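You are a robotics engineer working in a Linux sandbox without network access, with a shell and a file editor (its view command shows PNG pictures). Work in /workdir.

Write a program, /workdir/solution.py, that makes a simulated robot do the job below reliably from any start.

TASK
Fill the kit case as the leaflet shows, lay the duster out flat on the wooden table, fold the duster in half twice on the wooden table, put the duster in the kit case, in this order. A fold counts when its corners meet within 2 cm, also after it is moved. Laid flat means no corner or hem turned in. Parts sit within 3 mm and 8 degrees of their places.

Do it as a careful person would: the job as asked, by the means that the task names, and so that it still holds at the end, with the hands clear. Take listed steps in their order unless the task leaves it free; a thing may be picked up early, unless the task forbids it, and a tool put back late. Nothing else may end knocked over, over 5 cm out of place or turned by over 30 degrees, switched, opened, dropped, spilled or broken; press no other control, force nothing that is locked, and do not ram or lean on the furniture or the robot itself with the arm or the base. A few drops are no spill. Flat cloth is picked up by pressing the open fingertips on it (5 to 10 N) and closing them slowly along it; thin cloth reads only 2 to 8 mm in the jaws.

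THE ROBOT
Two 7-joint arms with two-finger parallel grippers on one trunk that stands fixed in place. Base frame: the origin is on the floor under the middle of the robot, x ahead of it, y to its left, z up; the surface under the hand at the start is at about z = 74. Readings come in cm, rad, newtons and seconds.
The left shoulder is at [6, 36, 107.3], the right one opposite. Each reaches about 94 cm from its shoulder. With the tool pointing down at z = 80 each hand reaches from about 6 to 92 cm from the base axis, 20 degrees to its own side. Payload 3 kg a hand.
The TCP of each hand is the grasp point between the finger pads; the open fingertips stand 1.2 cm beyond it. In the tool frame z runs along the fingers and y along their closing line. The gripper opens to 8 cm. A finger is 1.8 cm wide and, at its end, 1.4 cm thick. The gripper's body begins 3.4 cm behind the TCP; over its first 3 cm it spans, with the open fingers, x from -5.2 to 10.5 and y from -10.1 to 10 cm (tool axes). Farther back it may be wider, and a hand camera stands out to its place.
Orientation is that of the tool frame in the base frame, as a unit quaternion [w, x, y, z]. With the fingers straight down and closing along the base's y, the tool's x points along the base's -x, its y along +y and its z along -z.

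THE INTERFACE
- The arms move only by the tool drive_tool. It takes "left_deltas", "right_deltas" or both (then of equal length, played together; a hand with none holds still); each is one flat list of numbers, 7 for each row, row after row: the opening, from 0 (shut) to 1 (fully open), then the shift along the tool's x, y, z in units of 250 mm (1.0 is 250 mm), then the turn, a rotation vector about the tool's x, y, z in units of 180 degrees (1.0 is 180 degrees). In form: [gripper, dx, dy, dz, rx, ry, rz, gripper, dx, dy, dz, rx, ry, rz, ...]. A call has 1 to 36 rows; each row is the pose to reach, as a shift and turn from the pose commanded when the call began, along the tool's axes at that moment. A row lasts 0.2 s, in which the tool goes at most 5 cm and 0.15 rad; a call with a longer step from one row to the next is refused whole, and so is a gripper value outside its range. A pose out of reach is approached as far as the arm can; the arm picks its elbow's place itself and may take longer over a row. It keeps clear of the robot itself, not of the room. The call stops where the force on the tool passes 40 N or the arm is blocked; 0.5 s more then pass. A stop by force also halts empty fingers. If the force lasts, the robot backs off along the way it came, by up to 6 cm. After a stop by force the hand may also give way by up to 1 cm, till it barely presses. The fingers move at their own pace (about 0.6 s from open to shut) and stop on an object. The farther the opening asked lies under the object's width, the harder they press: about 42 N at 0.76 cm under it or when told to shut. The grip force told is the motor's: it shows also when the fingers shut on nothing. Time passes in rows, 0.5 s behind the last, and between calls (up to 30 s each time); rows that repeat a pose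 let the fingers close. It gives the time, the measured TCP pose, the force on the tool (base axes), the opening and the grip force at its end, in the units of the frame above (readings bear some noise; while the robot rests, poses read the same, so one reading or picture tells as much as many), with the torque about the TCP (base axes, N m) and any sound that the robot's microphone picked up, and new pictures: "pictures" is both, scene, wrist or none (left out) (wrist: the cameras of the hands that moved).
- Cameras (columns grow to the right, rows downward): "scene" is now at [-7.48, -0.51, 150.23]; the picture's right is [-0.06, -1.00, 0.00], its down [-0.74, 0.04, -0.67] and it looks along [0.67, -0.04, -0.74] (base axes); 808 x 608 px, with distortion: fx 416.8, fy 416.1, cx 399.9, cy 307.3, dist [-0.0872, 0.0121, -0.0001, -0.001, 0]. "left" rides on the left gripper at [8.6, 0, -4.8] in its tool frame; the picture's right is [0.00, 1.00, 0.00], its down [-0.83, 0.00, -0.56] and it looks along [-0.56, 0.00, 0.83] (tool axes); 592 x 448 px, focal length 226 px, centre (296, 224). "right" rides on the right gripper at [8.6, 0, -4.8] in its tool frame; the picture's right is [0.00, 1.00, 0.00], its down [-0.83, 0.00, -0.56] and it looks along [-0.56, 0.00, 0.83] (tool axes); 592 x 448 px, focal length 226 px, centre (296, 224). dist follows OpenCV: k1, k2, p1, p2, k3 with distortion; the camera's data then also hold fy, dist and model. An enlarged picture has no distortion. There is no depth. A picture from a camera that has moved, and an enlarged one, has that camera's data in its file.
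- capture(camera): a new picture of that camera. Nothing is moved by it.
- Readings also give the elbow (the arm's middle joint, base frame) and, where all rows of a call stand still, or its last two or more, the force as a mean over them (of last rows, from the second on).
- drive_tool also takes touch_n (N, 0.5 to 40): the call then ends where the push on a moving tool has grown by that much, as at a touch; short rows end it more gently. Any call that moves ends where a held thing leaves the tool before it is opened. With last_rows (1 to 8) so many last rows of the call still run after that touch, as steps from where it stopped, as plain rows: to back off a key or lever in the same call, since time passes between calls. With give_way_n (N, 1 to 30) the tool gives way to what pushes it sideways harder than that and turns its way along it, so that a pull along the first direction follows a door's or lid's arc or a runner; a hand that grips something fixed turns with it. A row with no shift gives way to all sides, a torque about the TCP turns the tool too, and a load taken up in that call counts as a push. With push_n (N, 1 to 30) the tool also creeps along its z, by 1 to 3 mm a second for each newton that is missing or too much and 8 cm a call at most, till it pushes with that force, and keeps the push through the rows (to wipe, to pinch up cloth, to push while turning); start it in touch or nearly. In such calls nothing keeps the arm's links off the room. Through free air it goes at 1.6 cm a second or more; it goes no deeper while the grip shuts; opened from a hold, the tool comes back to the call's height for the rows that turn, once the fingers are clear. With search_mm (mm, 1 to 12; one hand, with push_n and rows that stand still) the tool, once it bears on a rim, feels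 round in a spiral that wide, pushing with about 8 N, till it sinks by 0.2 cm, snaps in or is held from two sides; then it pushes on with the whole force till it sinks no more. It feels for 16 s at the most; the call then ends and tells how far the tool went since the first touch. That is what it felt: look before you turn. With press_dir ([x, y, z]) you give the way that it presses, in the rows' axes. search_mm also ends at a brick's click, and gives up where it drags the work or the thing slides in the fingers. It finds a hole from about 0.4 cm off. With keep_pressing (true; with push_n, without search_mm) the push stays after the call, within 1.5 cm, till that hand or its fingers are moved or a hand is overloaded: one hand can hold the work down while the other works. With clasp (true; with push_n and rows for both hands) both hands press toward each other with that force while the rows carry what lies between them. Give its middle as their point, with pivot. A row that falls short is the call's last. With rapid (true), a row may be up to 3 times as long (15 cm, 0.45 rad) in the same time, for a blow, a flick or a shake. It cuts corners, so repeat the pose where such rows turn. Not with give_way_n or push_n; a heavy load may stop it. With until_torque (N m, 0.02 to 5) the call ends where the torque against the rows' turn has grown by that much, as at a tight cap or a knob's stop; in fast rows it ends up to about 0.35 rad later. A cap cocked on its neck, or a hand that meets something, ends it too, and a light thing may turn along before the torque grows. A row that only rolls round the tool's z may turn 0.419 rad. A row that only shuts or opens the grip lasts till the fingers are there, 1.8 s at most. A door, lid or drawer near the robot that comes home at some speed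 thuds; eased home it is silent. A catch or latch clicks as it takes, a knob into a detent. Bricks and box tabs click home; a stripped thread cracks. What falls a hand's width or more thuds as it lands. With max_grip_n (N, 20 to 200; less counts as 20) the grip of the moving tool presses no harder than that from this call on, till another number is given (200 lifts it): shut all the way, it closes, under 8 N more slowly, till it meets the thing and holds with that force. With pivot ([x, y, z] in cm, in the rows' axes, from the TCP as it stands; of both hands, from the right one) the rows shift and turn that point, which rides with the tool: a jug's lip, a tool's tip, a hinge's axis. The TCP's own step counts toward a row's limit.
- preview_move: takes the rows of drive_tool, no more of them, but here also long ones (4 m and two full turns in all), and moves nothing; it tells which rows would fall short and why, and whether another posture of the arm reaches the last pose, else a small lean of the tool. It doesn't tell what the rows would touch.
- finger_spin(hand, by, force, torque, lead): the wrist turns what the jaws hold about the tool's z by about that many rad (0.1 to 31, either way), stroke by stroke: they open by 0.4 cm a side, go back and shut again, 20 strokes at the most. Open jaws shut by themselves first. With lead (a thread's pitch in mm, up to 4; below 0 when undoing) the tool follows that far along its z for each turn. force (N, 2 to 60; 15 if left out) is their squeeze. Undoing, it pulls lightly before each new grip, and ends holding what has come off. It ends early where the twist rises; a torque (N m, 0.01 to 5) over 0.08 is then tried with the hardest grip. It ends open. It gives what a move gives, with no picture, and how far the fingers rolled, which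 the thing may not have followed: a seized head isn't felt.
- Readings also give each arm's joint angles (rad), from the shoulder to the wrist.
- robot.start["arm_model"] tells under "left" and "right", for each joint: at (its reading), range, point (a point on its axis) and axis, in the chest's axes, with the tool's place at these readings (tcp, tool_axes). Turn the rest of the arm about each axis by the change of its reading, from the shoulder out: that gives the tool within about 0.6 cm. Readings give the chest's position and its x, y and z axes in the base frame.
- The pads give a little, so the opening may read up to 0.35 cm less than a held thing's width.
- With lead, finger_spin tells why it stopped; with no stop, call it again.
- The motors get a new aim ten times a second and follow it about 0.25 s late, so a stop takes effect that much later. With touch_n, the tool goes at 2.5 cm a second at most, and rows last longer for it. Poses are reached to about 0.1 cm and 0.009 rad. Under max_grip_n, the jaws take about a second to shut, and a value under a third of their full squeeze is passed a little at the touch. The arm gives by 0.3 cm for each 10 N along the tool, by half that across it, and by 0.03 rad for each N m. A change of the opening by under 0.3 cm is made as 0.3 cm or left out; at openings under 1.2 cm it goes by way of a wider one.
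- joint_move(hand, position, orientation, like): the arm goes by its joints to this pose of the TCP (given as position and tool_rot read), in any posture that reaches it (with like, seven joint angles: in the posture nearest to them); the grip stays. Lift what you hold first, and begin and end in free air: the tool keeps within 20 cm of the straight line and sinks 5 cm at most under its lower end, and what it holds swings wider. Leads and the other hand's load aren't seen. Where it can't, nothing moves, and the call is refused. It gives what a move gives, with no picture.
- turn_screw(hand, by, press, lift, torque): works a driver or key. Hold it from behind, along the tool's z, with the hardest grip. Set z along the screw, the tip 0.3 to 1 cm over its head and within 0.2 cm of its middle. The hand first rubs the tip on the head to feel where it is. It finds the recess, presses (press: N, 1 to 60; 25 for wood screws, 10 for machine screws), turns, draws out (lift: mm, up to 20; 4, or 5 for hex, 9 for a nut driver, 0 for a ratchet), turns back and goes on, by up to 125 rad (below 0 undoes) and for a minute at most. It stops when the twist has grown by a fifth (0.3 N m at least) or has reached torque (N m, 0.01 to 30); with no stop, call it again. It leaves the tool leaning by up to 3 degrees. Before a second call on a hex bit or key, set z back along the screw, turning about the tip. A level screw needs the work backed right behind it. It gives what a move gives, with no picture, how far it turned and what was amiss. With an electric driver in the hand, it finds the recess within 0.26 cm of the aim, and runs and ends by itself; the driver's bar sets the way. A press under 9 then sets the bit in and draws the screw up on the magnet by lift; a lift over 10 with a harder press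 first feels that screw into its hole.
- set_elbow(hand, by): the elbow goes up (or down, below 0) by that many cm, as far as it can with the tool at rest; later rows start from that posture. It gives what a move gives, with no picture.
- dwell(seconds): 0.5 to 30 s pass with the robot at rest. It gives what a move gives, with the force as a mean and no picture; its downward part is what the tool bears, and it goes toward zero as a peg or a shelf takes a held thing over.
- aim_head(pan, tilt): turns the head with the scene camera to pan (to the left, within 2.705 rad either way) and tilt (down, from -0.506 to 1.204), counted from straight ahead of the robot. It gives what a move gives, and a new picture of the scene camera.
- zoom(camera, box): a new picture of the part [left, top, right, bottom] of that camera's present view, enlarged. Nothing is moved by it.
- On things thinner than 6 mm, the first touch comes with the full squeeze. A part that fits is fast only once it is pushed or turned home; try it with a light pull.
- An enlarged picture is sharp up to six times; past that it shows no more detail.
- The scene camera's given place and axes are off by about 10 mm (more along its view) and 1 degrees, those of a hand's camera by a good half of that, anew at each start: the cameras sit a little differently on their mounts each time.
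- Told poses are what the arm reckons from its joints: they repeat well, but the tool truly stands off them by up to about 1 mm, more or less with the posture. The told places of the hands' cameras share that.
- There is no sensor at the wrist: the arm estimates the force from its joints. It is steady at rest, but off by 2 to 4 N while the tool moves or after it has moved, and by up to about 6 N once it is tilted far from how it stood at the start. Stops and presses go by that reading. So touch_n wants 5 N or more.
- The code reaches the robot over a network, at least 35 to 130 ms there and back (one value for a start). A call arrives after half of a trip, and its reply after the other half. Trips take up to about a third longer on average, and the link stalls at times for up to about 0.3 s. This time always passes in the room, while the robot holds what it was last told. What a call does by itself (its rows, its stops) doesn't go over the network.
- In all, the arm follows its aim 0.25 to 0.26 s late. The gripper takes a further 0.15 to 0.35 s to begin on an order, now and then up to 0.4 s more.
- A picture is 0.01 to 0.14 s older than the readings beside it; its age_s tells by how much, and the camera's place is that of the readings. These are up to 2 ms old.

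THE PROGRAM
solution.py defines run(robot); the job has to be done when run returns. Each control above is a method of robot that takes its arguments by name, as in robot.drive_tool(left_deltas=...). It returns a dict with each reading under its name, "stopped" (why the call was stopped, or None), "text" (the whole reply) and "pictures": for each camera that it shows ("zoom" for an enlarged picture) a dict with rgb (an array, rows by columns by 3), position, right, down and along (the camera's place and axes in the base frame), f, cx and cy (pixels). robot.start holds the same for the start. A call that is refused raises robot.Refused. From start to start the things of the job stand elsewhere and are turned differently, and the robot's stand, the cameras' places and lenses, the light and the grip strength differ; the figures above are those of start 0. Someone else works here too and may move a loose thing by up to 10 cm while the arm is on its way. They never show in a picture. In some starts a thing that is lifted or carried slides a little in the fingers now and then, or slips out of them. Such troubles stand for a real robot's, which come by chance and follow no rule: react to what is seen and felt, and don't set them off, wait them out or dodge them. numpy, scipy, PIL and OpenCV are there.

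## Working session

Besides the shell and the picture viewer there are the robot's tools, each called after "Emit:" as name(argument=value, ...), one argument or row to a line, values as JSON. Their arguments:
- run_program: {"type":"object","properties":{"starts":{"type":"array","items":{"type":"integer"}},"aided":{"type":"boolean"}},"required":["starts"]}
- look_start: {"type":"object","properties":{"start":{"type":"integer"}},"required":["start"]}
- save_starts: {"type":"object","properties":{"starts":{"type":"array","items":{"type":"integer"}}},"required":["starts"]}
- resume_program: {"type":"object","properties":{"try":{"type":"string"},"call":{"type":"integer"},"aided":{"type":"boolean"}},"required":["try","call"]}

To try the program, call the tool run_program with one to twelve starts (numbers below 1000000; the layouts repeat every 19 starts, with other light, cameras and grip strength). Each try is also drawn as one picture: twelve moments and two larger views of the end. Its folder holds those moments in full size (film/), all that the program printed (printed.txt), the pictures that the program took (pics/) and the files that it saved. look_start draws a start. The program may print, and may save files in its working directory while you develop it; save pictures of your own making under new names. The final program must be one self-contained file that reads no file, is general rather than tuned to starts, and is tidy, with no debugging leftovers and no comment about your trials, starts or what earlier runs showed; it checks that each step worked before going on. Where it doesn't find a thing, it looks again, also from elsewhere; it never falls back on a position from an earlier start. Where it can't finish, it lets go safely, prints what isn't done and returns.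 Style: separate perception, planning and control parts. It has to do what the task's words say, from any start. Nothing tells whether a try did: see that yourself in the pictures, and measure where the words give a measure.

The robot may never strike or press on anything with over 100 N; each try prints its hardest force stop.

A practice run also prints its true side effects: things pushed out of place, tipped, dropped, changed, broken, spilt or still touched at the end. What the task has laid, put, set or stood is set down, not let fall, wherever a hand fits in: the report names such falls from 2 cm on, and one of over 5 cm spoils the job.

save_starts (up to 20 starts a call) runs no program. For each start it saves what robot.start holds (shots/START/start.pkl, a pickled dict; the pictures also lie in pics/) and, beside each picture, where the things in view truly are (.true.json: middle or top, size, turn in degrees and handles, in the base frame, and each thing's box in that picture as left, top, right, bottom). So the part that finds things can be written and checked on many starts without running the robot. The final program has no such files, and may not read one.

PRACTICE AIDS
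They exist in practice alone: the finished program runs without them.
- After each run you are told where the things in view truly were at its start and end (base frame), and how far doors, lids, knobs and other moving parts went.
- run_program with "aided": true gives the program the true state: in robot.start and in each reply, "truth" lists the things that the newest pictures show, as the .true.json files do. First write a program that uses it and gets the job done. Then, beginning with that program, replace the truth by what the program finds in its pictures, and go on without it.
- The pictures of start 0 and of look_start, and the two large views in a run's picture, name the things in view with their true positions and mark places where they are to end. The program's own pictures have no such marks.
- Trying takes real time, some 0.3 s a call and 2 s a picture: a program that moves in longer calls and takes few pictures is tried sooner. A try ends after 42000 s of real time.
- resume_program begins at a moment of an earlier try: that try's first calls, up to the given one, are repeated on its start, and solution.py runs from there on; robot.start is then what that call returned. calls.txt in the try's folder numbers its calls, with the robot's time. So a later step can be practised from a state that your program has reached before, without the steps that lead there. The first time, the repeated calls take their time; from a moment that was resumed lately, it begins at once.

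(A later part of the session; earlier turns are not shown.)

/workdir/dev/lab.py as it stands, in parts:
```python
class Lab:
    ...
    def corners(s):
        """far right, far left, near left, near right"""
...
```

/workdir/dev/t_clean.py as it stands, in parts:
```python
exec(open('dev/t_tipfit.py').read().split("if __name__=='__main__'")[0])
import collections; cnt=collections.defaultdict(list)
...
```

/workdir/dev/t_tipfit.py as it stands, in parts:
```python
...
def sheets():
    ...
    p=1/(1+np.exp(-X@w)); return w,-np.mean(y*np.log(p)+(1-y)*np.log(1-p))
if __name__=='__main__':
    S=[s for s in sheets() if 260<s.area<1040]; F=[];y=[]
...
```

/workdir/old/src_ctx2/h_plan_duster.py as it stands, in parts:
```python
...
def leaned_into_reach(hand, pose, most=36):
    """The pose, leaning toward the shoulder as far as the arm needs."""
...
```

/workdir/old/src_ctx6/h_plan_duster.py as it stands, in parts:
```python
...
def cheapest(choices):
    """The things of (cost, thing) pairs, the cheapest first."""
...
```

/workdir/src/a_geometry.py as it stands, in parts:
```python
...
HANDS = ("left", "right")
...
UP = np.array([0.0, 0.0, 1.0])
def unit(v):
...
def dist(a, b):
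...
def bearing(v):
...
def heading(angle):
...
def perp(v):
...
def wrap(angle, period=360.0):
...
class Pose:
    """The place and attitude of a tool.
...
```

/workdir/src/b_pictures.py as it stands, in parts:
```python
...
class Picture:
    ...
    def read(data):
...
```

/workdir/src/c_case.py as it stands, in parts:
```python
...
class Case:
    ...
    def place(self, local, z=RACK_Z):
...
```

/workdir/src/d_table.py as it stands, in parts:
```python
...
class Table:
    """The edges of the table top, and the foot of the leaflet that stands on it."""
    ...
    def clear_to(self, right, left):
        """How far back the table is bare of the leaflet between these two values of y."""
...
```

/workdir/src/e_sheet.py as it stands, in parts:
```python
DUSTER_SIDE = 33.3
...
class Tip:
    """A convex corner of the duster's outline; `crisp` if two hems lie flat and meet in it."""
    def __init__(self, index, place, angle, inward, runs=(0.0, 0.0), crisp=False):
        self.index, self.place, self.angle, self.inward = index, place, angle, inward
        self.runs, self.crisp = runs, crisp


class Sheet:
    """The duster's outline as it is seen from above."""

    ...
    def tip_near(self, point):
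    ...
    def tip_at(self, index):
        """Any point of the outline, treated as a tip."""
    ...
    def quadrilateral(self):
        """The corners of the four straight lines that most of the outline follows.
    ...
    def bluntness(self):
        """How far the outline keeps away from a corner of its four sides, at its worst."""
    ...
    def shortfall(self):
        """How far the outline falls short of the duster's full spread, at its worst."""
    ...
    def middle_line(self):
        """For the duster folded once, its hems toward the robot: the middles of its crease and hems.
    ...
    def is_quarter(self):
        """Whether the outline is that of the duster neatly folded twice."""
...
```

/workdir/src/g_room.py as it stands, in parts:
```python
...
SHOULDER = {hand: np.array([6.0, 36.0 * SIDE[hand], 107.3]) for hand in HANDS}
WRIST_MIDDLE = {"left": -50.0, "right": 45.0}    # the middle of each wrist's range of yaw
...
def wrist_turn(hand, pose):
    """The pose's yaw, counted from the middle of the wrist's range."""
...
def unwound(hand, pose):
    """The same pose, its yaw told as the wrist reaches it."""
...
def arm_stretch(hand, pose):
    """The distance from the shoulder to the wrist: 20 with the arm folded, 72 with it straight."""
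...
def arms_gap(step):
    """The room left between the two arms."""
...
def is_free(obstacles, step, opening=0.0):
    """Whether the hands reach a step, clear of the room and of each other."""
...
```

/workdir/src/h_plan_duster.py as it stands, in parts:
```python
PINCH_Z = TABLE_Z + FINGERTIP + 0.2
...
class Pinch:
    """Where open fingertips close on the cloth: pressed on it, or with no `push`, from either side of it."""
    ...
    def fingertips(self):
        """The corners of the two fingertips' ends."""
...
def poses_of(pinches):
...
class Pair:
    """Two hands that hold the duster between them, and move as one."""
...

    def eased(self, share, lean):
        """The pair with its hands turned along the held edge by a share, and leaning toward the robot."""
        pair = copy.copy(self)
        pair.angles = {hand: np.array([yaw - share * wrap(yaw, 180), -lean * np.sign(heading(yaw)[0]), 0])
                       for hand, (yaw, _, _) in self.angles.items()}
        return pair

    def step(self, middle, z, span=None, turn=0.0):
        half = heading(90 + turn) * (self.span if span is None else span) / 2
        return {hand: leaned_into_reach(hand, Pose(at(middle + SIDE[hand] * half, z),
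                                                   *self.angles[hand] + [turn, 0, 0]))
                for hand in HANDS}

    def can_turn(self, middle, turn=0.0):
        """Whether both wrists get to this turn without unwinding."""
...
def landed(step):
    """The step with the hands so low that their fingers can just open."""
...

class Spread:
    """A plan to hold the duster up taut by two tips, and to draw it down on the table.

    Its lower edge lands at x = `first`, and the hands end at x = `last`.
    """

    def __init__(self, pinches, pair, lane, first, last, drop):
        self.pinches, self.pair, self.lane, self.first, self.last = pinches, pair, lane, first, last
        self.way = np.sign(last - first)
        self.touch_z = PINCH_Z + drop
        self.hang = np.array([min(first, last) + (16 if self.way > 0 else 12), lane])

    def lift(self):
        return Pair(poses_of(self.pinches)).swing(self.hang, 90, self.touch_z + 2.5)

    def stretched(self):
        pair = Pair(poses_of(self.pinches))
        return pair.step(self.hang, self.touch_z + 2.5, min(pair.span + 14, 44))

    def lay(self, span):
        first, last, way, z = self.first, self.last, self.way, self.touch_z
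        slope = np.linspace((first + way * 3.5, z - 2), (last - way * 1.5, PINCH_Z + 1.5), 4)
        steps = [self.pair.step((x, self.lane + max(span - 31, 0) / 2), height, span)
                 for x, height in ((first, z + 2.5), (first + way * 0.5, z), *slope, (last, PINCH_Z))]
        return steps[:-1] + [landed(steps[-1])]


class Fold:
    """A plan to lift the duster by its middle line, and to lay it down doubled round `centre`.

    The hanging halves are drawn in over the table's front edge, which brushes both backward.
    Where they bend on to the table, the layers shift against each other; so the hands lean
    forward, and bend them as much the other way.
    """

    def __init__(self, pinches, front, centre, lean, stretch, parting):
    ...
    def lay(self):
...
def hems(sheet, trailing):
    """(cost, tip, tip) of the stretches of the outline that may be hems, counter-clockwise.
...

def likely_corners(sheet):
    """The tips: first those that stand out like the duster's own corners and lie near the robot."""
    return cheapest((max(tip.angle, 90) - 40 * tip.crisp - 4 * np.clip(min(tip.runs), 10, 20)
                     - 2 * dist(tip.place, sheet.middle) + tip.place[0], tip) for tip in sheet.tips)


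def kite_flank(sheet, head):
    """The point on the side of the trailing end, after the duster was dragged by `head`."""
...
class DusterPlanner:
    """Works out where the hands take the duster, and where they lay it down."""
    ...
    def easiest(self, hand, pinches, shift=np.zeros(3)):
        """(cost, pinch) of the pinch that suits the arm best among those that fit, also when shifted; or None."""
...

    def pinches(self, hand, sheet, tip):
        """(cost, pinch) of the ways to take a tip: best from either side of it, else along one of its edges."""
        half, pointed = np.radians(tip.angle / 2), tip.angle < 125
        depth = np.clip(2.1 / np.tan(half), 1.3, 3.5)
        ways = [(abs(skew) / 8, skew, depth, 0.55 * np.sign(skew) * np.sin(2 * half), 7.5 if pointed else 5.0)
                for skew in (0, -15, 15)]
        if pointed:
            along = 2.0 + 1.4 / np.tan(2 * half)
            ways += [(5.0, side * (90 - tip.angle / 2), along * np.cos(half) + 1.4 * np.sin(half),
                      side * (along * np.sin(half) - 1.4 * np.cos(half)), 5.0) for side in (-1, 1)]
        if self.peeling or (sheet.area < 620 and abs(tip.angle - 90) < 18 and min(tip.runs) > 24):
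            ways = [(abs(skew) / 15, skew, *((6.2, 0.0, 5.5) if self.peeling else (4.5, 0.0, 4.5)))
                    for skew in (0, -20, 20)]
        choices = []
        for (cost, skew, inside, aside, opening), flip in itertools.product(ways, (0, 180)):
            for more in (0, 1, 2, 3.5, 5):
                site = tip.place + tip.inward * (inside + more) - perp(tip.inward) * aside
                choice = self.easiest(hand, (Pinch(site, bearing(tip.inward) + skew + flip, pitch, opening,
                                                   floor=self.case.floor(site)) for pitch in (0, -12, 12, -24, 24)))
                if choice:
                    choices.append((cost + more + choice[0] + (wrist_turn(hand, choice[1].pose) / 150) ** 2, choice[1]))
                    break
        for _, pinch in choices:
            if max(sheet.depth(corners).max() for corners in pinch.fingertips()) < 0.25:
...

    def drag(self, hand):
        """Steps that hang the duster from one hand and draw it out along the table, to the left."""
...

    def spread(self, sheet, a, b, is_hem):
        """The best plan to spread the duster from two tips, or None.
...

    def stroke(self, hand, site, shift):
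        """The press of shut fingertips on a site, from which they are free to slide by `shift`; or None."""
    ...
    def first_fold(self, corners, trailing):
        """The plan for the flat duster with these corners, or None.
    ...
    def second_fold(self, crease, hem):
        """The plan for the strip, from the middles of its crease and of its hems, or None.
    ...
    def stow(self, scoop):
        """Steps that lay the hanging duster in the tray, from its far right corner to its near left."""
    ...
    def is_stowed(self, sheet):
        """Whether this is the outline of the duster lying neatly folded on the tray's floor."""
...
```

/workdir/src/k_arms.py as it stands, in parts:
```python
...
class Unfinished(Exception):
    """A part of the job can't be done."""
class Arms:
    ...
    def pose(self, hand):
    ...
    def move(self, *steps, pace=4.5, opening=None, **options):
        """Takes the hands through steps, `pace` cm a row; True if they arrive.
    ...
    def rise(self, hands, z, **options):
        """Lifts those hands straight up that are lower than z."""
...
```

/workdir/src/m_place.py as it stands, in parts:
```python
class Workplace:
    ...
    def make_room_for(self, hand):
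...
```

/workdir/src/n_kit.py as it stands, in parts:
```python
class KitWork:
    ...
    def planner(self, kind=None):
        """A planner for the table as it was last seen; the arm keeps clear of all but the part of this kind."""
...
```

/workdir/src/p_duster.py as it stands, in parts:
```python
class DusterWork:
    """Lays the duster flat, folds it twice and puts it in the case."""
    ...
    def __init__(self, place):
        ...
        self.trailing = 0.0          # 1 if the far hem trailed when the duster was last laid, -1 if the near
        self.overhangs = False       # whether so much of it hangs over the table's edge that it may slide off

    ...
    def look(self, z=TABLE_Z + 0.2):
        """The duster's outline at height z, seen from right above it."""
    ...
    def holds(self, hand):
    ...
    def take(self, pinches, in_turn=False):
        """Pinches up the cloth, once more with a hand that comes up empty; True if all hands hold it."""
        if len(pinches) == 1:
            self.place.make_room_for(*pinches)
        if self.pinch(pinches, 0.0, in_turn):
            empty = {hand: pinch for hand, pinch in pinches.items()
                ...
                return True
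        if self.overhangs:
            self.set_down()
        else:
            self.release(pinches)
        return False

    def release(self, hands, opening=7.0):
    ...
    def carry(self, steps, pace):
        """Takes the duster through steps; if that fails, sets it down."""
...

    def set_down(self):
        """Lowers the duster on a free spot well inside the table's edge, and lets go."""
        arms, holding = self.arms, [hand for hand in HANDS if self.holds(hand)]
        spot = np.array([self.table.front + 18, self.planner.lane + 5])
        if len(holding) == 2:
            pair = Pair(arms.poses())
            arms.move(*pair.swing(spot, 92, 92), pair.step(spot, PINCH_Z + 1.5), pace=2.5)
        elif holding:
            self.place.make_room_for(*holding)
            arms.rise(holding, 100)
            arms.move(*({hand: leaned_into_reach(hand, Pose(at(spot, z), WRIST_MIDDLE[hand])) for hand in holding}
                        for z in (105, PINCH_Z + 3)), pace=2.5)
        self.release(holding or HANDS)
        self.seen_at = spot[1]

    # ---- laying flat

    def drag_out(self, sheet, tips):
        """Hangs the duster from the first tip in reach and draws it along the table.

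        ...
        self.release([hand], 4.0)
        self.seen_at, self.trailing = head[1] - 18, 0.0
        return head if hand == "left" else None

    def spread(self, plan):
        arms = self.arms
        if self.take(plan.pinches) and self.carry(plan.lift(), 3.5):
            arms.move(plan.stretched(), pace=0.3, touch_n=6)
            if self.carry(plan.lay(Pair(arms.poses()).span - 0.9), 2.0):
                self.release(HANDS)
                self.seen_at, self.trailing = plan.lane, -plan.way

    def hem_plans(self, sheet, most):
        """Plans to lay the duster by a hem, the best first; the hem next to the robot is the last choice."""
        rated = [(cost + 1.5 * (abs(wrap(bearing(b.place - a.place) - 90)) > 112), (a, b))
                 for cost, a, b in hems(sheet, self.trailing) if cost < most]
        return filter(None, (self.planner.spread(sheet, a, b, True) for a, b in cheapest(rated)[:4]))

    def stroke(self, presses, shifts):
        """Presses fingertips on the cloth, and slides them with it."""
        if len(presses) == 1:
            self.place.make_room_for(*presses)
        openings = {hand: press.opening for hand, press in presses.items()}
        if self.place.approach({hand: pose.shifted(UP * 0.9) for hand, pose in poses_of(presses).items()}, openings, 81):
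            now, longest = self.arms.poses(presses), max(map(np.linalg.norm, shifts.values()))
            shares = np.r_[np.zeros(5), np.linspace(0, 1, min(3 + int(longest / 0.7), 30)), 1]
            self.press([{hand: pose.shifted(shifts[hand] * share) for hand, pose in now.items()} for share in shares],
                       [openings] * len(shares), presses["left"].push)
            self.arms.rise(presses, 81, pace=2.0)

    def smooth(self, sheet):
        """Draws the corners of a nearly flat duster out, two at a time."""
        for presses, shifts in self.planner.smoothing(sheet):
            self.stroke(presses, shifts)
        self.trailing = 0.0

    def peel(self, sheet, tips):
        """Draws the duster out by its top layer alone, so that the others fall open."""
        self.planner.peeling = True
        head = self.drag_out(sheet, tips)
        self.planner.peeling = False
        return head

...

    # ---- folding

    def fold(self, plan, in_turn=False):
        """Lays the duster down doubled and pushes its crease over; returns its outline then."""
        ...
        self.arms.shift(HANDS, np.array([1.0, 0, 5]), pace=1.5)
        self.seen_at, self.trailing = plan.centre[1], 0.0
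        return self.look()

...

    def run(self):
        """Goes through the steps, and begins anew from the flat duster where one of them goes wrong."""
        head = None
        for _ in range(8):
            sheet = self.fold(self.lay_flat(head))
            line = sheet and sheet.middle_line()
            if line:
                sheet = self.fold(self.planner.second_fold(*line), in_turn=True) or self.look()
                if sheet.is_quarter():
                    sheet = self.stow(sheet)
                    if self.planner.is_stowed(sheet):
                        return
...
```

```bash
cd /workdir && cp -r src /tmp/src_067
python3 - <<'E'
import re
p='src/h_plan_duster.py'; s=open(p).read()

a=s.index('class Spread:'); b=s.index('    def lay(self, span):')
s=s[:a]+'''class Spread:
    """A plan to hold the duster up taut by two tips, and to draw it down on the table.

    The hands start to lift it from the step `held`. Its lower edge lands at x = `first`,
    and the hands end at x = `last`.
    """

    def __init__(self, pinches, held, pair, lane, first, last, drop):
        self.pinches, self.held, self.pair = pinches, held, pair
        self.lane, self.first, self.last = lane, first, last
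        self.way = np.sign(last - first)
        self.touch_z = PINCH_Z + drop
        self.hang = np.array([min(first, last) + (16 if self.way > 0 else 12), lane])

    def lift(self):
        return Pair(self.held).swing(self.hang, 90, self.touch_z + 2.5)

    def takes(self):
        """(pinches, steps that follow them): a hand that has to make room for the other comes first."""
        early = {hand: pinch for hand, pinch in self.pinches.items() if self.held[hand] is not pinch.pose}
        late = {hand: pinch for hand, pinch in self.pinches.items() if hand not in early}
        return [({hand: pinch}, [{hand: pinch.pose.shifted(UP * 4)}, {hand: self.held[hand]}])
                for hand, pinch in early.items()] + [(late, self.lift())]

    def stretched(self):
        return Pair(self.held).step(self.hang, self.touch_z + 2.5, min(Pair(poses_of(self.pinches)).span + 16, 44))

'''+s[b:]

s=s.replace('''def likely_corners(sheet):''','''def side_of(a, b):
    """Where the hem from tip a to tip b lies: 0 on the far side, 1 left, -1 right, 2 next to the robot."""
    facing = wrap(bearing(b.place - a.place) - 90)
    return 2 if abs(facing) > 125 else int(np.sign(facing)) * int(abs(facing) > 45)


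def likely_corners(sheet):''')

a=s.index('    def pinches(self, hand, sheet, tip):'); b=s.index('    def drag(self, hand):')
s=s[:a]+'''    def pinches(self, hand, sheet, tip, leeway=5.0):
        """(cost, pinch) of the ways to take a tip from either side of it, at most `leeway` too far inside."""
        depth, opening = np.clip(2.1 / np.tan(np.radians(tip.angle / 2)), 1.3, 3.5), 7.5 if tip.angle < 125 else 5.0
        if self.peeling:
            depth, opening = 6.2, 5.0
        choices = []
        for skew, flip in itertools.product((0, -15, 15), (0, 180)):
            aside = 0.55 * np.sign(skew) * np.sin(np.radians(tip.angle))
            for more in np.arange(0, leeway + 0.1, 1.25):
                site = tip.place + tip.inward * (depth + more) - perp(tip.inward) * aside
                choice = self.easiest(hand, (Pinch(site, bearing(tip.inward) + skew + flip, pitch, opening,
                                                   floor=self.case.floor(site)) for pitch in (0, -12, 12, -24, 24)))
                if choice:
                    cost = abs(skew) / 8 + 2 * more + choice[0] + (wrist_turn(hand, choice[1].pose) / 150) ** 2
                    choices.append((cost, choice[1]))
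                    break
        for _, pinch in choices:
            if max(sheet.depth(corners).max() for corners in pinch.fingertips()) < 0.25:
                pinch.push = 0.0
        return choices

'''+s[b:]

a=s.index('    def spread(self, sheet, a, b, is_hem):'); b=s.index('    def stroke(self, hand, site, shift):')
s=s[:a]+'''    def holding(self, pinches, may_swing):
        """The step from which both hands lift the duster, or None.

        Where the arms would be in each other's way, the far hand first swings its tip aside.
        """
        step = poses_of(pinches)
        near, far = sorted(HANDS, key=lambda hand: step[hand].position[0])
        pair = Pair(step)
        for swing in np.sign(pair.turn) * np.array([0, -25, -45] if may_swing and abs(pair.turn) > 45 else [0]):
            held = dict(step)
            if swing:
                spoke = heading(bearing(step[far].position - step[near].position) + swing) * min(pair.span, 25)
                held[far] = leaned_into_reach(far, Pose(at(step[near].position[:2] + spoke, PINCH_Z + 6),
                                                        *step[far].angles + [swing, 0, 0]))
            if is_free(self.obstacles, {far: held[far]}) and min(
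                    map(arms_gap, [held, *Pair(held).swing(pair.middle, 90, 100)[:3]])) > 3.0:
                return held
        return None

    def spread(self, sheet, a, b, is_hem, leeway=5.0):
        """The best plan to spread the duster from two tips, or None.

        A hem is laid with the same face up, since turning it over twists its corners. Where that
        allows, it is drawn away from the robot, so that the table's edge wipes the trailing hem open.
        """
        away = is_hem and side_of(a, b) != 2
        tips = (b, a) if away or b.place[1] > a.place[1] else (a, b)
        turn, across = wrap(bearing(tips[0].place - tips[1].place) - 90), perp(unit(b.place - a.place))
        options = cheapest((first + second + sum(abs(wrap(pinch.pose.yaw - turn)) for pinch in (left, right)) / 120,
                            {"left": left, "right": right}) for (first, left), (second, right) in itertools.product(
                                *(self.pinches(hand, sheet, tip, leeway) for hand, tip in zip(HANDS, tips))))
        options = (pinches for pinches in options if Pair(poses_of(pinches)).can_turn((self.table.front + 14, self.lane)))
        for pinches in itertools.islice(options, 8):
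            held, inset = self.holding(pinches, away), abs((Pair(poses_of(pinches)).middle - a.place) @ across)
            plan = held and self.fit_spread(pinches, held, away, np.clip(inset, 1.2, 3.0), is_hem)
            if plan:
                return plan
        return None

    def fit_spread(self, pinches, held, away, inset, is_hem):
        """The plan that lays the duster between the table's edge and the leaflet, or None."""
        front = self.table.front
        for ease, lane in itertools.product(((0, 0), (0.5, 0), (1, 0), (1, 12), (1, 22)),
                                            self.lane + np.array([0, 4, 8])):
            back = self.table.clear_to(lane - 19, lane + 19) - 0.7
            margin = np.clip(back - front - DUSTER_SIDE - 0.5, 1.7, 3.5) if is_hem else 9.0
            first, last = min(back, front + 42), front + margin + inset
            if away:
                first, last = front - 4, front + margin + DUSTER_SIDE - inset
            plan = Spread(pinches, held, Pair(poses_of(pinches)).eased(*ease), lane, first, last, DUSTER_SIDE - inset)
            steps = plan.lay(DUSTER_SIDE - 2.5)
            if all(plan.pair.can_turn(np.array([x, lane])) and is_free(self.obstacles, step, 7.0)
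                   for x, step in ((last, steps[-1]), (first, steps[0]))) and all(
                       is_free(self.obstacles, step) for step in plan.lift()[1::2]):
                return plan
        return None

    def fetch(self, tip, length):
        """(hand, press, shift) of a stroke that slides a tip so far toward the middle of the work space, or None."""
        shift = at(unit([self.table.front + 16, self.lane] - tip.place) * length, 0)
        for hand in sorted(HANDS, key=lambda hand: dist(SHOULDER[hand][:2], tip.place)):
            press = self.stroke(hand, tip.place + tip.inward * 3.3, shift)
            if press:
                return hand, press, shift
        return None

    def fetches(self, sheet, tips):
        """The shortest strokes after which the hem between two tips can be taken well; None if there are none.

        A tip that needn't move has no stroke.
        """
        strokes = [{0: None, **{length: self.fetch(tip, length) for length in (4.5, 8, 11)}} for tip in tips]
        for lengths in sorted(itertools.product(*strokes), key=sum)[:12]:
            chosen = [options[length] for options, length in zip(strokes, lengths)]
            if all(stroke or not length for stroke, length in zip(chosen, lengths)):
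                moved = [tip.shifted(stroke[2][:2] * 0.8) if stroke else tip for tip, stroke in zip(tips, chosen)]
                if self.spread(sheet, *moved, True, 0.0):
                    return chosen
        return None

'''+s[b:]
open(p,'w').write(s)

p='src/e_sheet.py'; s=open(p).read()
s=s.replace('''        self.runs, self.crisp = runs, crisp
''','''        self.runs, self.crisp = runs, crisp

    def shifted(self, shift):
        return Tip(self.index, self.place + shift, self.angle, self.inward)
''')
open(p,'w').write(s)

p='src/p_duster.py'; s=open(p).read()
s=s.replace('''        self.overhangs = False ''','''        self.side = None             # the side that the hem lay on by which it was last laid
        self.overhangs = False ''')
s=s.replace('''        if len(pinches) == 1:
            self.place.make_room_for(*pinches)
        if self.pinch(''','''        if len(pinches) == 1 and not any(map(self.holds, HANDS)):
            self.place.make_room_for(*pinches)
        if self.pinch(''')
s=s.replace('''        if self.overhangs:
            self.set_down()
        else:
            self.release(pinches)
        return False
''','''        self.set_down()
        return False
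''')
a=s.index('    def set_down(self):'); b=s.index('    # ---- laying flat')
s=s[:a]+'''    def set_down(self):
        """Lets the duster go on the table: where it is, if it has hardly left it, else on a free spot."""
        arms, holding = self.arms, [hand for hand in HANDS if self.holds(hand)]
        spot, poses = np.array([self.table.front + 18, self.planner.lane + 5]), arms.poses(holding)
        if not self.overhangs and all(pose.position[2] < 83 and self.table.holds(pose.position, 2)
                                      and pose.position[1] > self.planner.case_side + 3 for pose in poses.values()):
            arms.move(landed(poses), pace=2.0)
        elif len(holding) == 2:
            pair = Pair(poses)
            arms.move(*pair.swing(spot, 92, 92), pair.step(spot, PINCH_Z + 1.5), pace=2.5)
        elif holding:
            self.place.make_room_for(*holding)
            arms.rise(holding, 100)
            arms.move(*({hand: leaned_into_reach(hand, Pose(at(spot, z), WRIST_MIDDLE[hand])) for hand in holding}
                        for z in (105, PINCH_Z + 3)), pace=2.5)
        self.release(HANDS)
        self.seen_at = spot[1]

'''+s[b:]
s=s.replace('''        self.seen_at, self.trailing = head[1] - 18, 0.0
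''','''        self.seen_at, self.trailing, self.side = head[1] - 18, 0.0, None
''')
a=s.index('    def spread(self, plan):'); b=s.index('    def stroke(self, presses, shifts):')
s=s[:a]+'''    def spread(self, plan):
        arms = self.arms
        if all(self.take(pinches) and self.carry(steps, 3.5) for pinches, steps in plan.takes()):
            arms.move(plan.stretched(), pace=0.4, touch_n=6)
            if self.carry(plan.lay(Pair(arms.poses()).span - 0.9), 2.0):
                self.release(HANDS)
                self.seen_at, self.trailing = plan.lane, -plan.way

    def likely_hems(self, sheet, most):
        """The pairs of tips to lay the duster by, the best first.

        It is turned the same way from one lay to the next, so that each corner gets to trail.
        """
        costs = {0: 0.0, 1: 0.0, -1: 0.0, 2: 3.0 if sheet.area > 750 else 1.5}
        if self.side in (-1, 0, 1) and not self.planner.peeling:
            costs.update({-self.side: 1.2, 0: 2.0})
        return cheapest((cost + costs[side_of(a, b)], (a, b)) for cost, a, b in hems(sheet, self.trailing) if cost < most)

    def lay_by_hem(self, sheet, most):
        """Lays the duster by its likeliest hem, after sliding that within good reach; False if there is none."""
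        for tips in self.likely_hems(sheet, most)[:3]:
            strokes = self.planner.fetches(sheet, tips)
            if strokes is None:
                continue
            for hand, press, shift in filter(None, strokes):
                self.stroke({hand: press}, {hand: shift})
            if any(strokes):
                sheet = self.look()
                tips = [sheet.tip_near(tip.place + (stroke[2][:2] if stroke else 0)) for tip, stroke in zip(tips, strokes)]
            plan = dist(*(tip.place for tip in tips)) > 15 and (
                self.planner.spread(sheet, *tips, True, 0.0) or self.planner.spread(sheet, *tips, True))
            if plan:
                self.spread(plan)
                self.side = side_of(*tips)
            return True
        return False

'''+s[b:]
s=s.replace('''[openings] * len(shares), presses["left"].push)''','''[openings] * len(shares), max(press.push for press in presses.values()))''')
a=s.index('    def peel(self, sheet, tips):'); b=s.index('    # ---- folding')
s=s[:a]+'''    def open_kite(self, sheet, head):
        """Lays the duster by the tip that it was drawn out by, and a point of its flank; False if it can't."""
        tip = sheet.tip_near(head)
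        plan = self.planner.spread(sheet, tip, kite_flank(sheet, tip), False)
        if plan:
            self.spread(plan)
        return bool(plan)

    def is_slack(self, sheet, before):
        """Whether smoothing is worth while, after it gave these areas."""
        least = min(before[-1] + 15, 1060) if before else 905
        return len(before) < 2 and sheet.area > least and sheet.bluntness() < 2.2

    def lay_flat(self):
        """Draws the duster out, lays it by its hems and smooths it; returns the plan for its first fold."""
        head, best, idle, near, smoothed = None, 0.0, 0, 0, []
        for _ in range(80):
            sheet = self.look()
            near += sheet.area > 1030
            if sheet.area > 1060 and sheet.shortfall() < min(0.65 + 0.03 * near, 1.0):
                plan = self.planner.first_fold(sheet.quadrilateral(), self.trailing)
                if plan:
                    return plan
            if self.is_slack(sheet, smoothed):
                self.smooth(sheet)
                smoothed.append(sheet.area)
                continue
            best, idle, smoothed = *((sheet.area, 0) if sheet.area > best + 40 else (best, idle + 1)), []
            self.planner.peeling = sheet.area < 600 and self.side is not None and not self.planner.peeling
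            if head is not None:
                laid = self.lay_by_hem(sheet, -1.2) or self.open_kite(sheet, head)
            else:
                laid = sheet.area > 300 and idle < (7 if sheet.area > 800 else 3) and self.lay_by_hem(sheet, 1.2)
            tips = likely_corners(sheet)[:4] + [sheet.tip_at(sheet.outline[:, 0].argmin())]
            if head is not None:
                tips.sort(key=lambda tip: -dist(tip.place, head))
            head = None
            if not laid:
                head, best, idle = self.drag_out(sheet, tips), 0.0, 0
        raise Unfinished("the duster won't lie flat")

'''+s[b:]
a=s.index('    def run(self):')
s=s[:a]+'''    def run(self):
        """Goes through the steps, and begins anew from the flat duster where one of them goes wrong."""
        for _ in range(12):
            sheet = self.fold(self.lay_flat())
            line = sheet and sheet.middle_line()
            if line:
                sheet = self.fold(self.planner.second_fold(*line), in_turn=True) or self.look()
                if sheet.is_quarter() and self.planner.is_stowed(self.stow(sheet)):
                    return
        raise Unfinished("the duster won't stay folded")
'''
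s=s.replace('''        self.seen_at, self.trailing = plan.centre[1], 0.0
''','''        self.seen_at, self.trailing, self.side, self.planner.peeling = plan.centre[1], 0.0, 2, False
''')
open(p,'w').write(s)
E
cat > dev/t_plans.py <<'E'
exec(open('dev/t_tipfit.py').read().split("if __name__=='__main__'")[0])
import collections; cnt=collections.Counter(); T0=time.time(); worst=0
for s in list(sheets())[-400::int(sys.argv[1])]:
    if not(300<s.area<1060) or s.tag=='drag' or s.case is None: continue
    T=Table.__new__(Table); vars(T).update(s.tab); W=DusterWork.__new__(DusterWork); W.planner=P=DusterPlanner(T,Case(*s.case)); W.trailing={'toward':1,'away':-1}.get(s.tag,0); W.side={'away':0}.get(s.tag)
    t0=time.time(); out=[]
    for tips in W.likely_hems(s,1.2)[:3]:
        st=P.fetches(s,tips)
        if st is None: out.append(('no',side_of(*tips))); continue
        p=P.spread(s,*[t.shifted(k[2][:2]) if k else t for t,k in zip(tips,st)],True,0.0)
        out.append((side_of(*tips),[k and (k[0][0],round(np.linalg.norm(k[2]))) for k in st],p and len(p.takes()),p and round(Pair(p.held).turn))); break
    print(s.f[5:].replace('_start','_').replace('look','').replace('.pkl',''),round(T.front),s.tag,round(s.area),out,round(time.time()-t0,1))
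E
cat dev/t_replay.py | head -8; python3 dev/t_plans.py 5
```

```text
import pickle, glob, time, sys
exec(''.join(open(f).read() for f in sorted(glob.glob('src/*.py'))))
np.set_printoptions(precision=1, suppress=True, linewidth=200)
def load(f):
    D = pickle.load(open(f, 'rb')); T = Table.__new__(Table); vars(T).update(D['table']); p = D['picture']
    pic = Picture(np.float32(p['rgb']), p['position'], p['axes'], p['f'], p['centre'])
    return D, T, pic, Sheet(Plan(pic, (T.front - 5, T.right), (T.back, T.left), 74.2, .125), 0.2)
if __name__ == '__main__':
066_11/06 35 toward 1056 [(1, [None, None], 2, 47)] 0.1
066_12/04 30 toward 483 [(0, [None, None], 1, 42)] 0.2
066_13/06 30 away 1030 [(-1, [None, ('r', 4)], 2, -62)] 0.4
066_13/13 30 toward 977 [(-1, [None, None], 2, -63)] 0.2
066_15/06 25 away 1025 [('no', -1), (1, [None, None], 1, 81)] 8.9
066_17/18 25 toward 683 [('no', 1), (0, [None, None], 1, -9)] 2.3
066_2/05 30 away 538 [(2, [None, None], 1, -55)] 0.1
066_3/06 40 toward 1010 [(1, [('l', 8), None], None, None)] 0.5
066_3/13 40 toward 462 [(-1, [None, None], 1, -51)] 0.8
066_3/18 40 away 993 [(1, [('l', 8), None], 1, 68)] 0.3
066_4/05 30 toward 1004 [('no', -1), (0, [None, None], 1, -6)] 4.7
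066_4/12 30 toward 334 [(0, [None, None], 1, -6)] 0.2
066_4/17 30 toward 683 [('no', -1), (1, [None, None], 2, 53)] 2.4
066_5/03 30 toward 478 [(0, [None, None], 1, -19)] 0.1
066_5/10 30 away 1055 [(1, [None, None], 1, 87)] 0.1
066_5/19 30 toward 462 [(0, [None, None], 1, -41)] 0.1
066_6/04 40 away 675 [(-1, [None, None], 2, -66)] 0.5
066_6/18 40 toward 699 [(-1, [None, None], 1, -68)] 0.2
066_8/05 30 toward 747 [(1, [None, None], 2, 61)] 0.1
066_8/15 30 toward 910 [(-1, [None, None], 2, -70)] 0.3
067_0/07 35 toward 464 [(0, [None, None], 1, 48)] 0.1
067_0/17 35 toward 914 [(1, [None, None], 2, 44)] 0.2
067_0/22 35 away 877 [(1, [None, None], 2, 59)] 0.2
067_1/05 35 toward 703 [(1, [None, None], 2, 47)] 0.1
067_1/15 35 toward 444 [(0, [None, None], 1, -8)] 0.1
067_10/07 35 away 867 [(-1, [None, ('r', 4)], 2, -62)] 1.0
067_10/12 35 away 1039 [(-1, [None, None], 2, -44)] 0.7
067_10/19 35 away 543 [('no', -1), (1, [None, ('l', 4)], 1, -49)] 2.4
067_15/06 25 toward 371 [(0, [None, None], 1, 2)] 0.5
067_15/11 25 away 801 [('no', -1), ('no', 1), (2, [None, None], 1, -1)] 4.8
067_15/16 25 away 893 [(1, [None, ('l', 4)], 2, 51)] 0.5
067_15/21 25 away 431 [(1, [None, None], 1, 50)] 0.2
067_2/05 30 toward 743 [(1, [None, ('l', 4)], 2, 58)] 0.2
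067_2/10 30 toward 682 [('no', 1), (0, [None, None], 1, -14)] 2.3
067_2/15 30 away 773 [('no', 1), ('no', -1), ('no', 1)] 3.8
067_3/05 40 away 672 [('no', 1), ('no', -1), (-1, [None, ('r', 8)], 1, 53)] 4.2
067_3/10 40 away 839 [('no', -1), ('no', 1), (2, [None, None], 1, -3)] 12.2
067_3/15 40 away 892 [('no', -1), ('no', 1), (2, [None, None], 1, 2)] 5.0
067_4/07 30 away 797 [('no', -1), (1, [('l', 4), None], 2, 38)] 4.0
067_4/17 30 away 1018 [('no', -1), (1, [('l', 4), None], 2, 66)] 0.6
067_4/22 30 away 919 [(1, [('l', 4), None], 2, 61)] 0.3
067_5/05 30 away 1032 [(-1, [None, None], 2, -62)] 0.2
067_5/14 30 away 360 [(2, [None, None], 1, -5)] 0.1
067_5/19 30 away 480 [(-1, [('l', 8), None], 2, -58)] 0.9
067_6/03 40 toward 440 [(0, [None, None], 1, -35)] 0.3
067_6/22 40 toward 360 [(2, [None, None], 1, 6)] 0.2
067_7/04 45 away 1025 [(-1, [None, ('r', 4)], 1, -81)] 0.1
067_7/11 45 away 584 [(-1, [None, None], 2, -61)] 0.1
067_7/21 45 away 814 [(-1, [None, ('r', 4)], 2, -63)] 0.2
067_8/10 30 away 879 [(1, [('l', 8), None], 2, 50)] 0.9
067_9/05 40 away 346 [(2, [None, None], 1, 46)] 0.1
067_9/10 40 away 910 [(-1, [None, None], 2, -41)] 0.2
067_9/15 40 away 933 [(1, [('l', 8), None], 1, 75)] 0.2
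067_9/20 40 away 891 [(-1, [None, None], 1, -85)] 0.1
```

```bash
cd /workdir && cat > dev/t_why.py <<'E'
exec(open('dev/t_tipfit.py').read().split("if __name__=='__main__'")[0])
want='066_15/06 066_17/18 066_4/05 066_4/17 067_10/19 067_15/11 067_2/10 067_2/15 067_3/05 067_3/10 067_3/15 067_4/07 067_4/17'.split()
for s in sheets():
    n=s.f[5:].replace('_start','_').replace('look','').replace('.pkl','')
    if n not in want: continue
    T=Table.__new__(Table); vars(T).update(s.tab); W=DusterWork.__new__(DusterWork); W.planner=P=DusterPlanner(T,Case(*s.case)); W.trailing={'toward':1,'away':-1}.get(s.tag,0); W.side={'away':0}.get(s.tag)
    for tips in W.likely_hems(s,1.2)[:2]:
        if P.fetches(s,tips) is not None: break
        a,b=tips; print(n,'side',side_of(a,b),'F',round(T.front),'cs',round(P.case_side),[(t.place.round(1).tolist(),round(t.angle),round(bearing(t.inward))) for t in (b,a)])
        for hand,t in zip(HANDS,(b,a)):
            out=[]
            for L in (0,4.5,8):
                k=L and P.fetch(t,L)
                out.append('nostroke' if L and not k else [round(unwound(hand,p.pose).yaw) for c,p in P.pinches(hand,s,t.shifted(k[2][:2]*.8) if L else t,0.0)])
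            print('    ',hand,out)
E
python3 dev/t_why.py
```

```text
066_15/06 side -1 F 25 cs -23 [([61.2, -11.4], 77, 145), ([27.8, -10.5], 100, 40)]
     left [[-215, -35, -230, -50, -200, -20], [-215, -35, -230, -50, -200, -20], [-215, -35, -230, -50, -200, -20]]
     right [[40, 220, 25, 205, 55, 235], [40, 220, 25, 205, 55, 235], [40, 220, 25, 205, 55, 235]]
066_17/18 side 1 F 25 cs -33 [([29.2, 16.4], 75, -49), ([51.6, 13.6], 94, -142)]
     left [[-49, -229, -64, -34, -214], [-49, -229, -64, -34, -214], [-49, -229, -64, -244, -34, -214]]
     right [[218, 38, 203, 23, 233, 53], [218, 38, 203, 23, 233, 53], [218, 38, 203, 23, 233, 53]]
066_4/05 side -1 F 30 cs -28 [([62.5, -18.5], 81, 130), ([33.3, -16.4], 90, 49)]
     left [[-230, -50, -245, -215, -35], [-230, -50, -245, -65, -215, -35], [-230, -50, -245, -65, -215, -35]]
     right [[49, 229, 34, 214, 64], [49, 229, 34, 214, 64], [49, 229, 34, 214, 64]]
066_4/17 side -1 F 30 cs -28 [([58.1, -13.6], 105, 136), ([34.8, -14.8], 82, 95)]
     left [[-224, -44, -239, -59, -209, -29], [-224, -44, -239, -59, -209, -29], [-224, -44, -239, -59, -209, -29]]
     right [[110], [95, 80, 110], [95, 80, 110]]
067_10/19 side -1 F 35 cs -23 [([73.1, -11.6], 59, 133), ([46.0, 4.6], 87, 0)]
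     left [[-227, -47, -212, -32], [-227, -47, -62, -212, -32], [-227, -47, -62, -212, -32]]
     right [[0, 180, -15, 165, 15, 195], [0, 180, -15, 165, 15, 195], [0, 180, -15, 165, 15, 195]]
067_15/11 side -1 F 25 cs -23 [([61.8, -9.7], 102, 159), ([35.5, -14.1], 95, 55)]
     left [[-201, -21, -216, -36, -186, -6], [-201, -21, -216, -36, -186, -6], [-201, -21, -216, -36, -186, -6]]
     right [[55, 40, 220, 70], [55, 235, 40, 220, 70], [55, 235, 40, 220, 70]]
067_15/11 side 1 F 25 cs -23 [([35.7, 17.1], 94, -48), ([62.3, 17.5], 108, -140)]
     left [[-48, -228, -63, -33, -213], [-48, -228, -63, -33, -213], [-48, -228, -63, -33, -213]]
     right [[], [220, 205, 25], [220, 40, 205, 25, 235, 55]]
067_2/10 side 1 F 30 cs -28 [([30.5, 15.7], 113, -31), ([56.4, 14.4], 91, -143)]
     left [[], [-31, -211, -46, -226, -16, -196], [-31, -211, -46, -226, -16, -196]]
     right [[217, 37, 202, 22, 232, 52], [217, 37, 202, 22, 232, 52], [217, 37, 202, 22, 232, 52]]
067_2/15 side 1 F 30 cs -28 [([31.0, 16.9], 36, -70), ([55.8, 11.9], 84, -129)]
     left [[], [], [-70, -85, -55, -235]]
     right [[231, 51, 216, 36, 66], [231, 51, 216, 36, 66], [231, 51, 216, 36, 66]]
067_2/15 side -1 F 30 cs -28 [([52.5, -20.5], 96, 123), ([31.0, -13.7], 138, 22)]
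     left [[-237, -57, -252, -72, -222, -42], [-237, -57, -252, -72, -222, -42], [-237, -57, -72, -222, -42]]
     right [[22, 202, 7, 187], [22, 202, 7, 187, 37, 217], [22, 202, 7, 187, 37, 217]]
067_3/05 side 1 F 40 cs -18 [([48.5, 14.3], 91, -24), ([76.5, 21.8], 98, -131)]
     left [[-24, -204, -39, -219, -9, -189], [-24, -204, -39, -219, -9, -189], [-24, -204, -39, -219, -9, -189]]
     right [[], [], [229, 214]]
067_3/05 side -1 F 40 cs -18 [([80.2, -1.0], 98, 145), ([58.8, -8.4], 112, 67)]
     left [[-20], [-215, -35, -50, -200, -20], [-215, -35, -230, -50, -200, -20]]
     right [[67, 52, 82], [67, 52, 82], [67, 52, 82]]
067_3/10 side -1 F 40 cs -18 [([76.1, -3.3], 86, 141), ([42.9, -3.7], 91, 43)]
     left [[-219, -39, -54, -204, -24], [-219, -39, -54, -204, -24], [-219, -39, -54, -204, -24]]
     right [[43, 223, 28, 208, 58], [43, 223, 28, 208, 58], [43, 223, 28, 208, 58]]
067_3/10 side 1 F 40 cs -18 [([44.6, 21.2], 96, -56), ([77.3, 20.8], 102, -158)]
     left [[-56, -71, -41, -221], [-56, -71, -41, -221], [-56, -71, -41, -221]]
     right [[], [], [202, 187, 217]]
067_3/15 side -1 F 40 cs -18 [([75.5, -5.9], 95, 140), ([49.6, -8.1], 91, 50)]
     left [[-220, -40, -55, -205, -25], [-220, -40, -55, -205, -25], [-220, -40, -55, -205, -25]]
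     right [[50, 230, 35, 215, 65], [50, 230, 35, 215, 65], [50, 230, 35, 215, 65]]
067_3/15 side 1 F 40 cs -18 [([48.6, 25.2], 100, -45), ([76.9, 25.3], 76, -134)]
     left [[-45, -60, -30, -210], [-45, -60, -30, -210], [-45, -60, -30, -210]]
     right [[], [], [226, 211]]
067_4/07 side -1 F 30 cs -28 [([64.8, -14.4], 79, 128), ([35.1, -11.7], 92, 39)]
     left [[-217], [-232, -52, -67, -217, -37], [-232, -52, -67, -217, -37]]
     right [[39, 219, 24, 204, 54, 234], [39, 219, 24, 204, 54, 234], [39, 219, 24, 204, 54, 234]]
067_4/17 side -1 F 30 cs -28 [([69.0, -14.4], 97, 130), ([40.0, -20.2], 99, 62)]
     left [[], 'nostroke', 'nostroke']
     right [[62, 47, 77], [62, 47, 227, 77], [62, 47, 227, 77]]
```

```bash
cd /workdir && python3 - <<'E'
p='src/h_plan_duster.py'; s=open(p).read()
a=s.index('class Spread:'); b=s.index('    def takes(self):')
s=s[:a]+'''class Spread:
    """A plan to hold the duster up taut by two tips, and to draw it down on the table.

    The hands start to lift it from the step `held`, and lay it through the (x, z) of `path`.
    That leaves `slack` cm of its length in wrinkles.
    """

    def __init__(self, pinches, held, pair, lane, path, slack):
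        self.pinches, self.held, self.pair = pinches, held, pair
        self.lane, self.path, self.slack = lane, path, slack
        self.way = np.sign(path[-1][0] - path[0][0])
        self.hang = np.array([min(path[0][0], path[-1][0]) + (16 if self.way > 0 else 12), lane])

    def lift(self):
        return Pair(self.held).swing(self.hang, 90, self.path[0][1])

'''+s[b:]
a=s.index('    def stretched(self):'); b=s.index('class Fold:')
s=s[:a]+'''    def stretched(self):
        return Pair(self.held).step(self.hang, self.path[0][1], min(Pair(poses_of(self.pinches)).span + 16, 44))

    def lay(self, span):
        places = [*self.path[:-2], *np.linspace(*self.path[-2:], 4)]
        steps = [self.pair.step((x, self.lane + max(span - 31, 0) / 2), z, span) for x, z in places]
        return steps[:-1] + [landed(steps[-1])]


'''+s[b:]
a=s.index('    def eased(self, share, lean):'); b=s.index('    def step(self, middle, z')
s=s[:a]+'''    def eased(self, share):
        """The pair with its jaws turned along the held edge by a share."""
        pair = copy.copy(self)
        pair.angles = {hand: np.array([yaw - share * wrap(yaw, 180), 0, 0]) for hand, (yaw, _, _) in self.angles.items()}
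        return pair

'''+s[b:]
a=s.index('    def fit_spread('); b=s.index('    def fetches(')
s=s[:a]+'''    def paths(self, lane, away, inset, is_hem):
        """(path, slack) of the ways to lay the duster between the table's edge and the leaflet, the best first."""
        front, back = self.table.front, self.table.clear_to(lane - 19, lane + 19) - 0.7
        margin = np.clip(back - front - DUSTER_SIDE - 0.5, 1.7, 3.5) if is_hem else 9.0
        length = DUSTER_SIDE - inset
        z = PINCH_Z + length
        if away:
            wipe = [(front - 3, z + 3), (front - 3, z - 7), (front + margin + 7.5, z - 7)]
            return [(wipe + [(front + margin + length - slack, PINCH_Z)], slack) for slack in (0, 2, 4, 6)]
        first = min(back, front + 42)
        return [([(first, z + 4), (first - 0.5, z), (first - 4, z - 1.5), (front + margin + inset, PINCH_Z)], 0)]

    def fit_spread(self, pinches, held, away, inset, is_hem):
        """The plan that takes the duster from these pinches clear of the room, or None."""
        for ease, lane in itertools.product((0, 0.5, 1), self.lane + np.array([0, 5])):
            for path, slack in self.paths(lane, away, inset, is_hem):
                plan = Spread(pinches, held, Pair(poses_of(pinches)).eased(ease), lane, path, slack)
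                *steps, last = plan.lay(DUSTER_SIDE - 2.5)
                if (all(plan.pair.can_turn(np.array([x, lane])) for x, _ in path) and is_free(self.obstacles, last, 7.0)
                        and all(is_free(self.obstacles, step) for step in steps[:2] + plan.lift()[1::2])):
                    return plan
        return None

    def fetch(self, tip, length):
        """(hand, press, shift) of a stroke that slides a tip so far toward the middle of the work space, or None."""
        shift = at(unit([self.table.front + 16, self.lane] - tip.place) * length, 0)
        hands = sorted(HANDS, key=lambda hand: dist(SHOULDER[hand][:2], tip.place))
        for inside, hand in itertools.product((3.3, 5.5, 8), hands):
            press = self.stroke(hand, tip.place + tip.inward * inside, shift)
            if press:
                return hand, press, shift
        return None

'''+s[b:]
open(p,'w').write(s)
p='src/p_duster.py'; s=open(p).read()
s=s.replace("self.seen_at, self.trailing = plan.lane, -plan.way","self.seen_at, self.trailing, self.slack = plan.lane, -plan.way, plan.slack")
s=s.replace("        self.side = None  ","        self.slack = 0.0             # how much of its length that lay had to leave in wrinkles\n        self.side = None  ")
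s=s.replace("""        least = min(before[-1] + 15, 1060) if before else 905
""","""        least = min(before[-1] + 15, 1060) if before else 930 - 30 * self.slack
""")
s=s.replace("""            best, idle, smoothed = *((sheet.area, 0) if sheet.area > best + 40 else (best, idle + 1)), []
""","""            best, idle = (sheet.area, 0) if sheet.area > best + 40 else (best, idle + 1)
            smoothed, self.slack = [], 0.0
""")
open(p,'w').write(s)
E
python3 dev/t_plans.py 5 | awk '/no|None, None\)/ || $NF>1.5'; python3 dev/t_plans.py 3 | awk '{n++} /no/{k++} END{print n,k}'
```

```text
066_17/18 25 toward 683 [('no', 1), (0, [None, None], 1, -9)] 2.3
066_3/18 40 away 993 [(1, [('l', 8), None], None, None)] 2.1
066_8/15 30 toward 910 [(-1, [('r', 11), None], None, None)] 6.1
067_10/19 35 away 543 [('no', -1), (1, [None, ('l', 4)], 1, -49)] 2.4
067_2/10 30 toward 682 [('no', 1), (0, [None, None], 1, -14)] 1.6
067_2/15 30 away 773 [('no', 1), ('no', -1), ('no', 1)] 3.7
067_3/05 40 away 672 [('no', 1), (-1, [None, None], 2, -44)] 1.0
067_4/17 30 away 1018 [(-1, [None, ('r', 8)], None, None)] 0.5
87 12
```

```bash
cd /workdir && cat > dev/t_why.py <<'E'
exec(open('dev/t_tipfit.py').read().split("if __name__=='__main__'")[0])
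want=sys.argv[1:]
for s in sheets():
    n=s.f[5:].replace('_start','_').replace('look','').replace('.pkl','')
    if n not in want: continue
    T=Table.__new__(Table); vars(T).update(s.tab); W=DusterWork.__new__(DusterWork); W.planner=P=DusterPlanner(T,Case(*s.case)); W.trailing={'toward':1,'away':-1}.get(s.tag,0); W.side={'away':0}.get(s.tag)
    tips=W.likely_hems(s,1.2)[0]; st=P.fetches(s,tips) or [None,None]
    a,b=[t.shifted(k[2][:2]) if k else t for t,k in zip(tips,st)]; print(n,'side',side_of(a,b),'F',round(T.front),'cs',round(P.case_side),[(t.place.round(1).tolist(),round(t.angle),round(bearing(t.inward))) for t in (b,a)])
    opts=[{'left':l,'right':r} for (c,l),(d,r) in itertools.product(P.pinches('left',s,b,0.0)[:2],P.pinches('right',s,a,0.0)[:2])]
    for o in opts:
        pair=Pair(poses_of(o)); held=P.holding(o,True); out=[o[h].pose.angles[:2].round().tolist() for h in HANDS]+[pair.can_turn((T.front+14,P.lane)),bool(held),round(arms_gap(poses_of(o)),1)]
        if held:
            plan=Spread(o,held,pair.eased(0),P.lane,*P.paths(P.lane,True,1.5,True)[2]); *steps,last=plan.lay(30.8)
            out+=[[plan.pair.can_turn(np.array([x,P.lane])) for x,_ in plan.path],is_free(P.obstacles,last,7.),[[(round(arm_stretch(h,q[h])),round(wrist_turn(h,q[h]))) for h in HANDS]+[round(arms_gap(q))] for q in steps[:2]+plan.lift()[1::2] if not is_free(P.obstacles,q)]]
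        print('    ',out)
E
python3 dev/t_why.py 066_17/18 066_8/15 067_2/10 066_3/18 067_4/17 067_10/19
```

```text
066_17/18 side 1 F 25 cs -33 [([29.2, 16.4], 75, -49), ([51.6, 13.6], 94, -142)]
     [[-49.0, 12.0], [-142.0, 0.0], True, False, -2.9]
     [[-49.0, 12.0], [38.0, 0.0], True, False, -2.9]
     [[131.0, -12.0], [-142.0, 0.0], False, False, -2.9]
     [[131.0, -12.0], [38.0, 0.0], False, False, -2.9]
066_3/18 side 1 F 40 cs -18 [([46.0, 24.9], 92, -51), ([70.8, 16.8], 81, -116)]
     [[-51.0, 12.0], [64.0, -12.0], True, True, 3.8, [True, True, True, True], False, []]
     [[-51.0, 12.0], [-131.0, 12.0], True, True, 3.9, [True, True, True, True], False, []]
     [[-66.0, 12.0], [64.0, -12.0], True, True, 3.2, [True, True, True, True], False, []]
     [[-66.0, 12.0], [-131.0, 12.0], True, True, 3.1, [True, True, True, True], False, []]
066_8/15 side -1 F 30 cs -18 [([63.2, -11.9], 112, 124), ([41.4, -3.6], 43, 80)]
     [[124.0, 0.0], [80.0, 0.0], True, True, -6.9, [True, True, True, True], False, []]
     [[124.0, 0.0], [65.0, 0.0], True, True, -6.7, [True, True, True, True], False, []]
     [[304.0, 0.0], [80.0, 0.0], True, True, -6.9, [False, False, True, True], False, [[(31, 153), (32, 106), 10], [(25, 153), (26, 106), 9]]]
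     [[304.0, 0.0], [65.0, 0.0], True, True, -6.7, [False, False, True, True], False, [[(31, 153), (32, 90), 10], [(25, 153), (26, 90), 9]]]
067_10/19 side -1 F 35 cs -23 [([73.1, -11.6], 59, 133), ([46.0, 4.6], 87, 0)]
     [[133.0, 12.0], [0.0, 0.0], True, False, -10.4]
     [[133.0, 12.0], [180.0, 0.0], False, False, -10.4]
     [[313.0, -12.0], [0.0, 0.0], False, False, -10.4]
     [[313.0, -12.0], [180.0, 0.0], False, False, -10.4]
067_2/10 side 1 F 30 cs -28 [([30.5, 15.7], 113, -31), ([56.4, 14.4], 91, -143)]
067_4/17 side -1 F 30 cs -28 [([62.3, -10.1], 97, 130), ([40.0, -20.2], 99, 62)]
     [[130.0, 12.0], [62.0, 12.0], True, False, 1.9]
     [[130.0, 12.0], [47.0, 12.0], True, False, 1.8]
     [[310.0, -12.0], [62.0, 12.0], True, False, 1.9]
     [[310.0, -12.0], [47.0, 12.0], True, False, 1.8]
```

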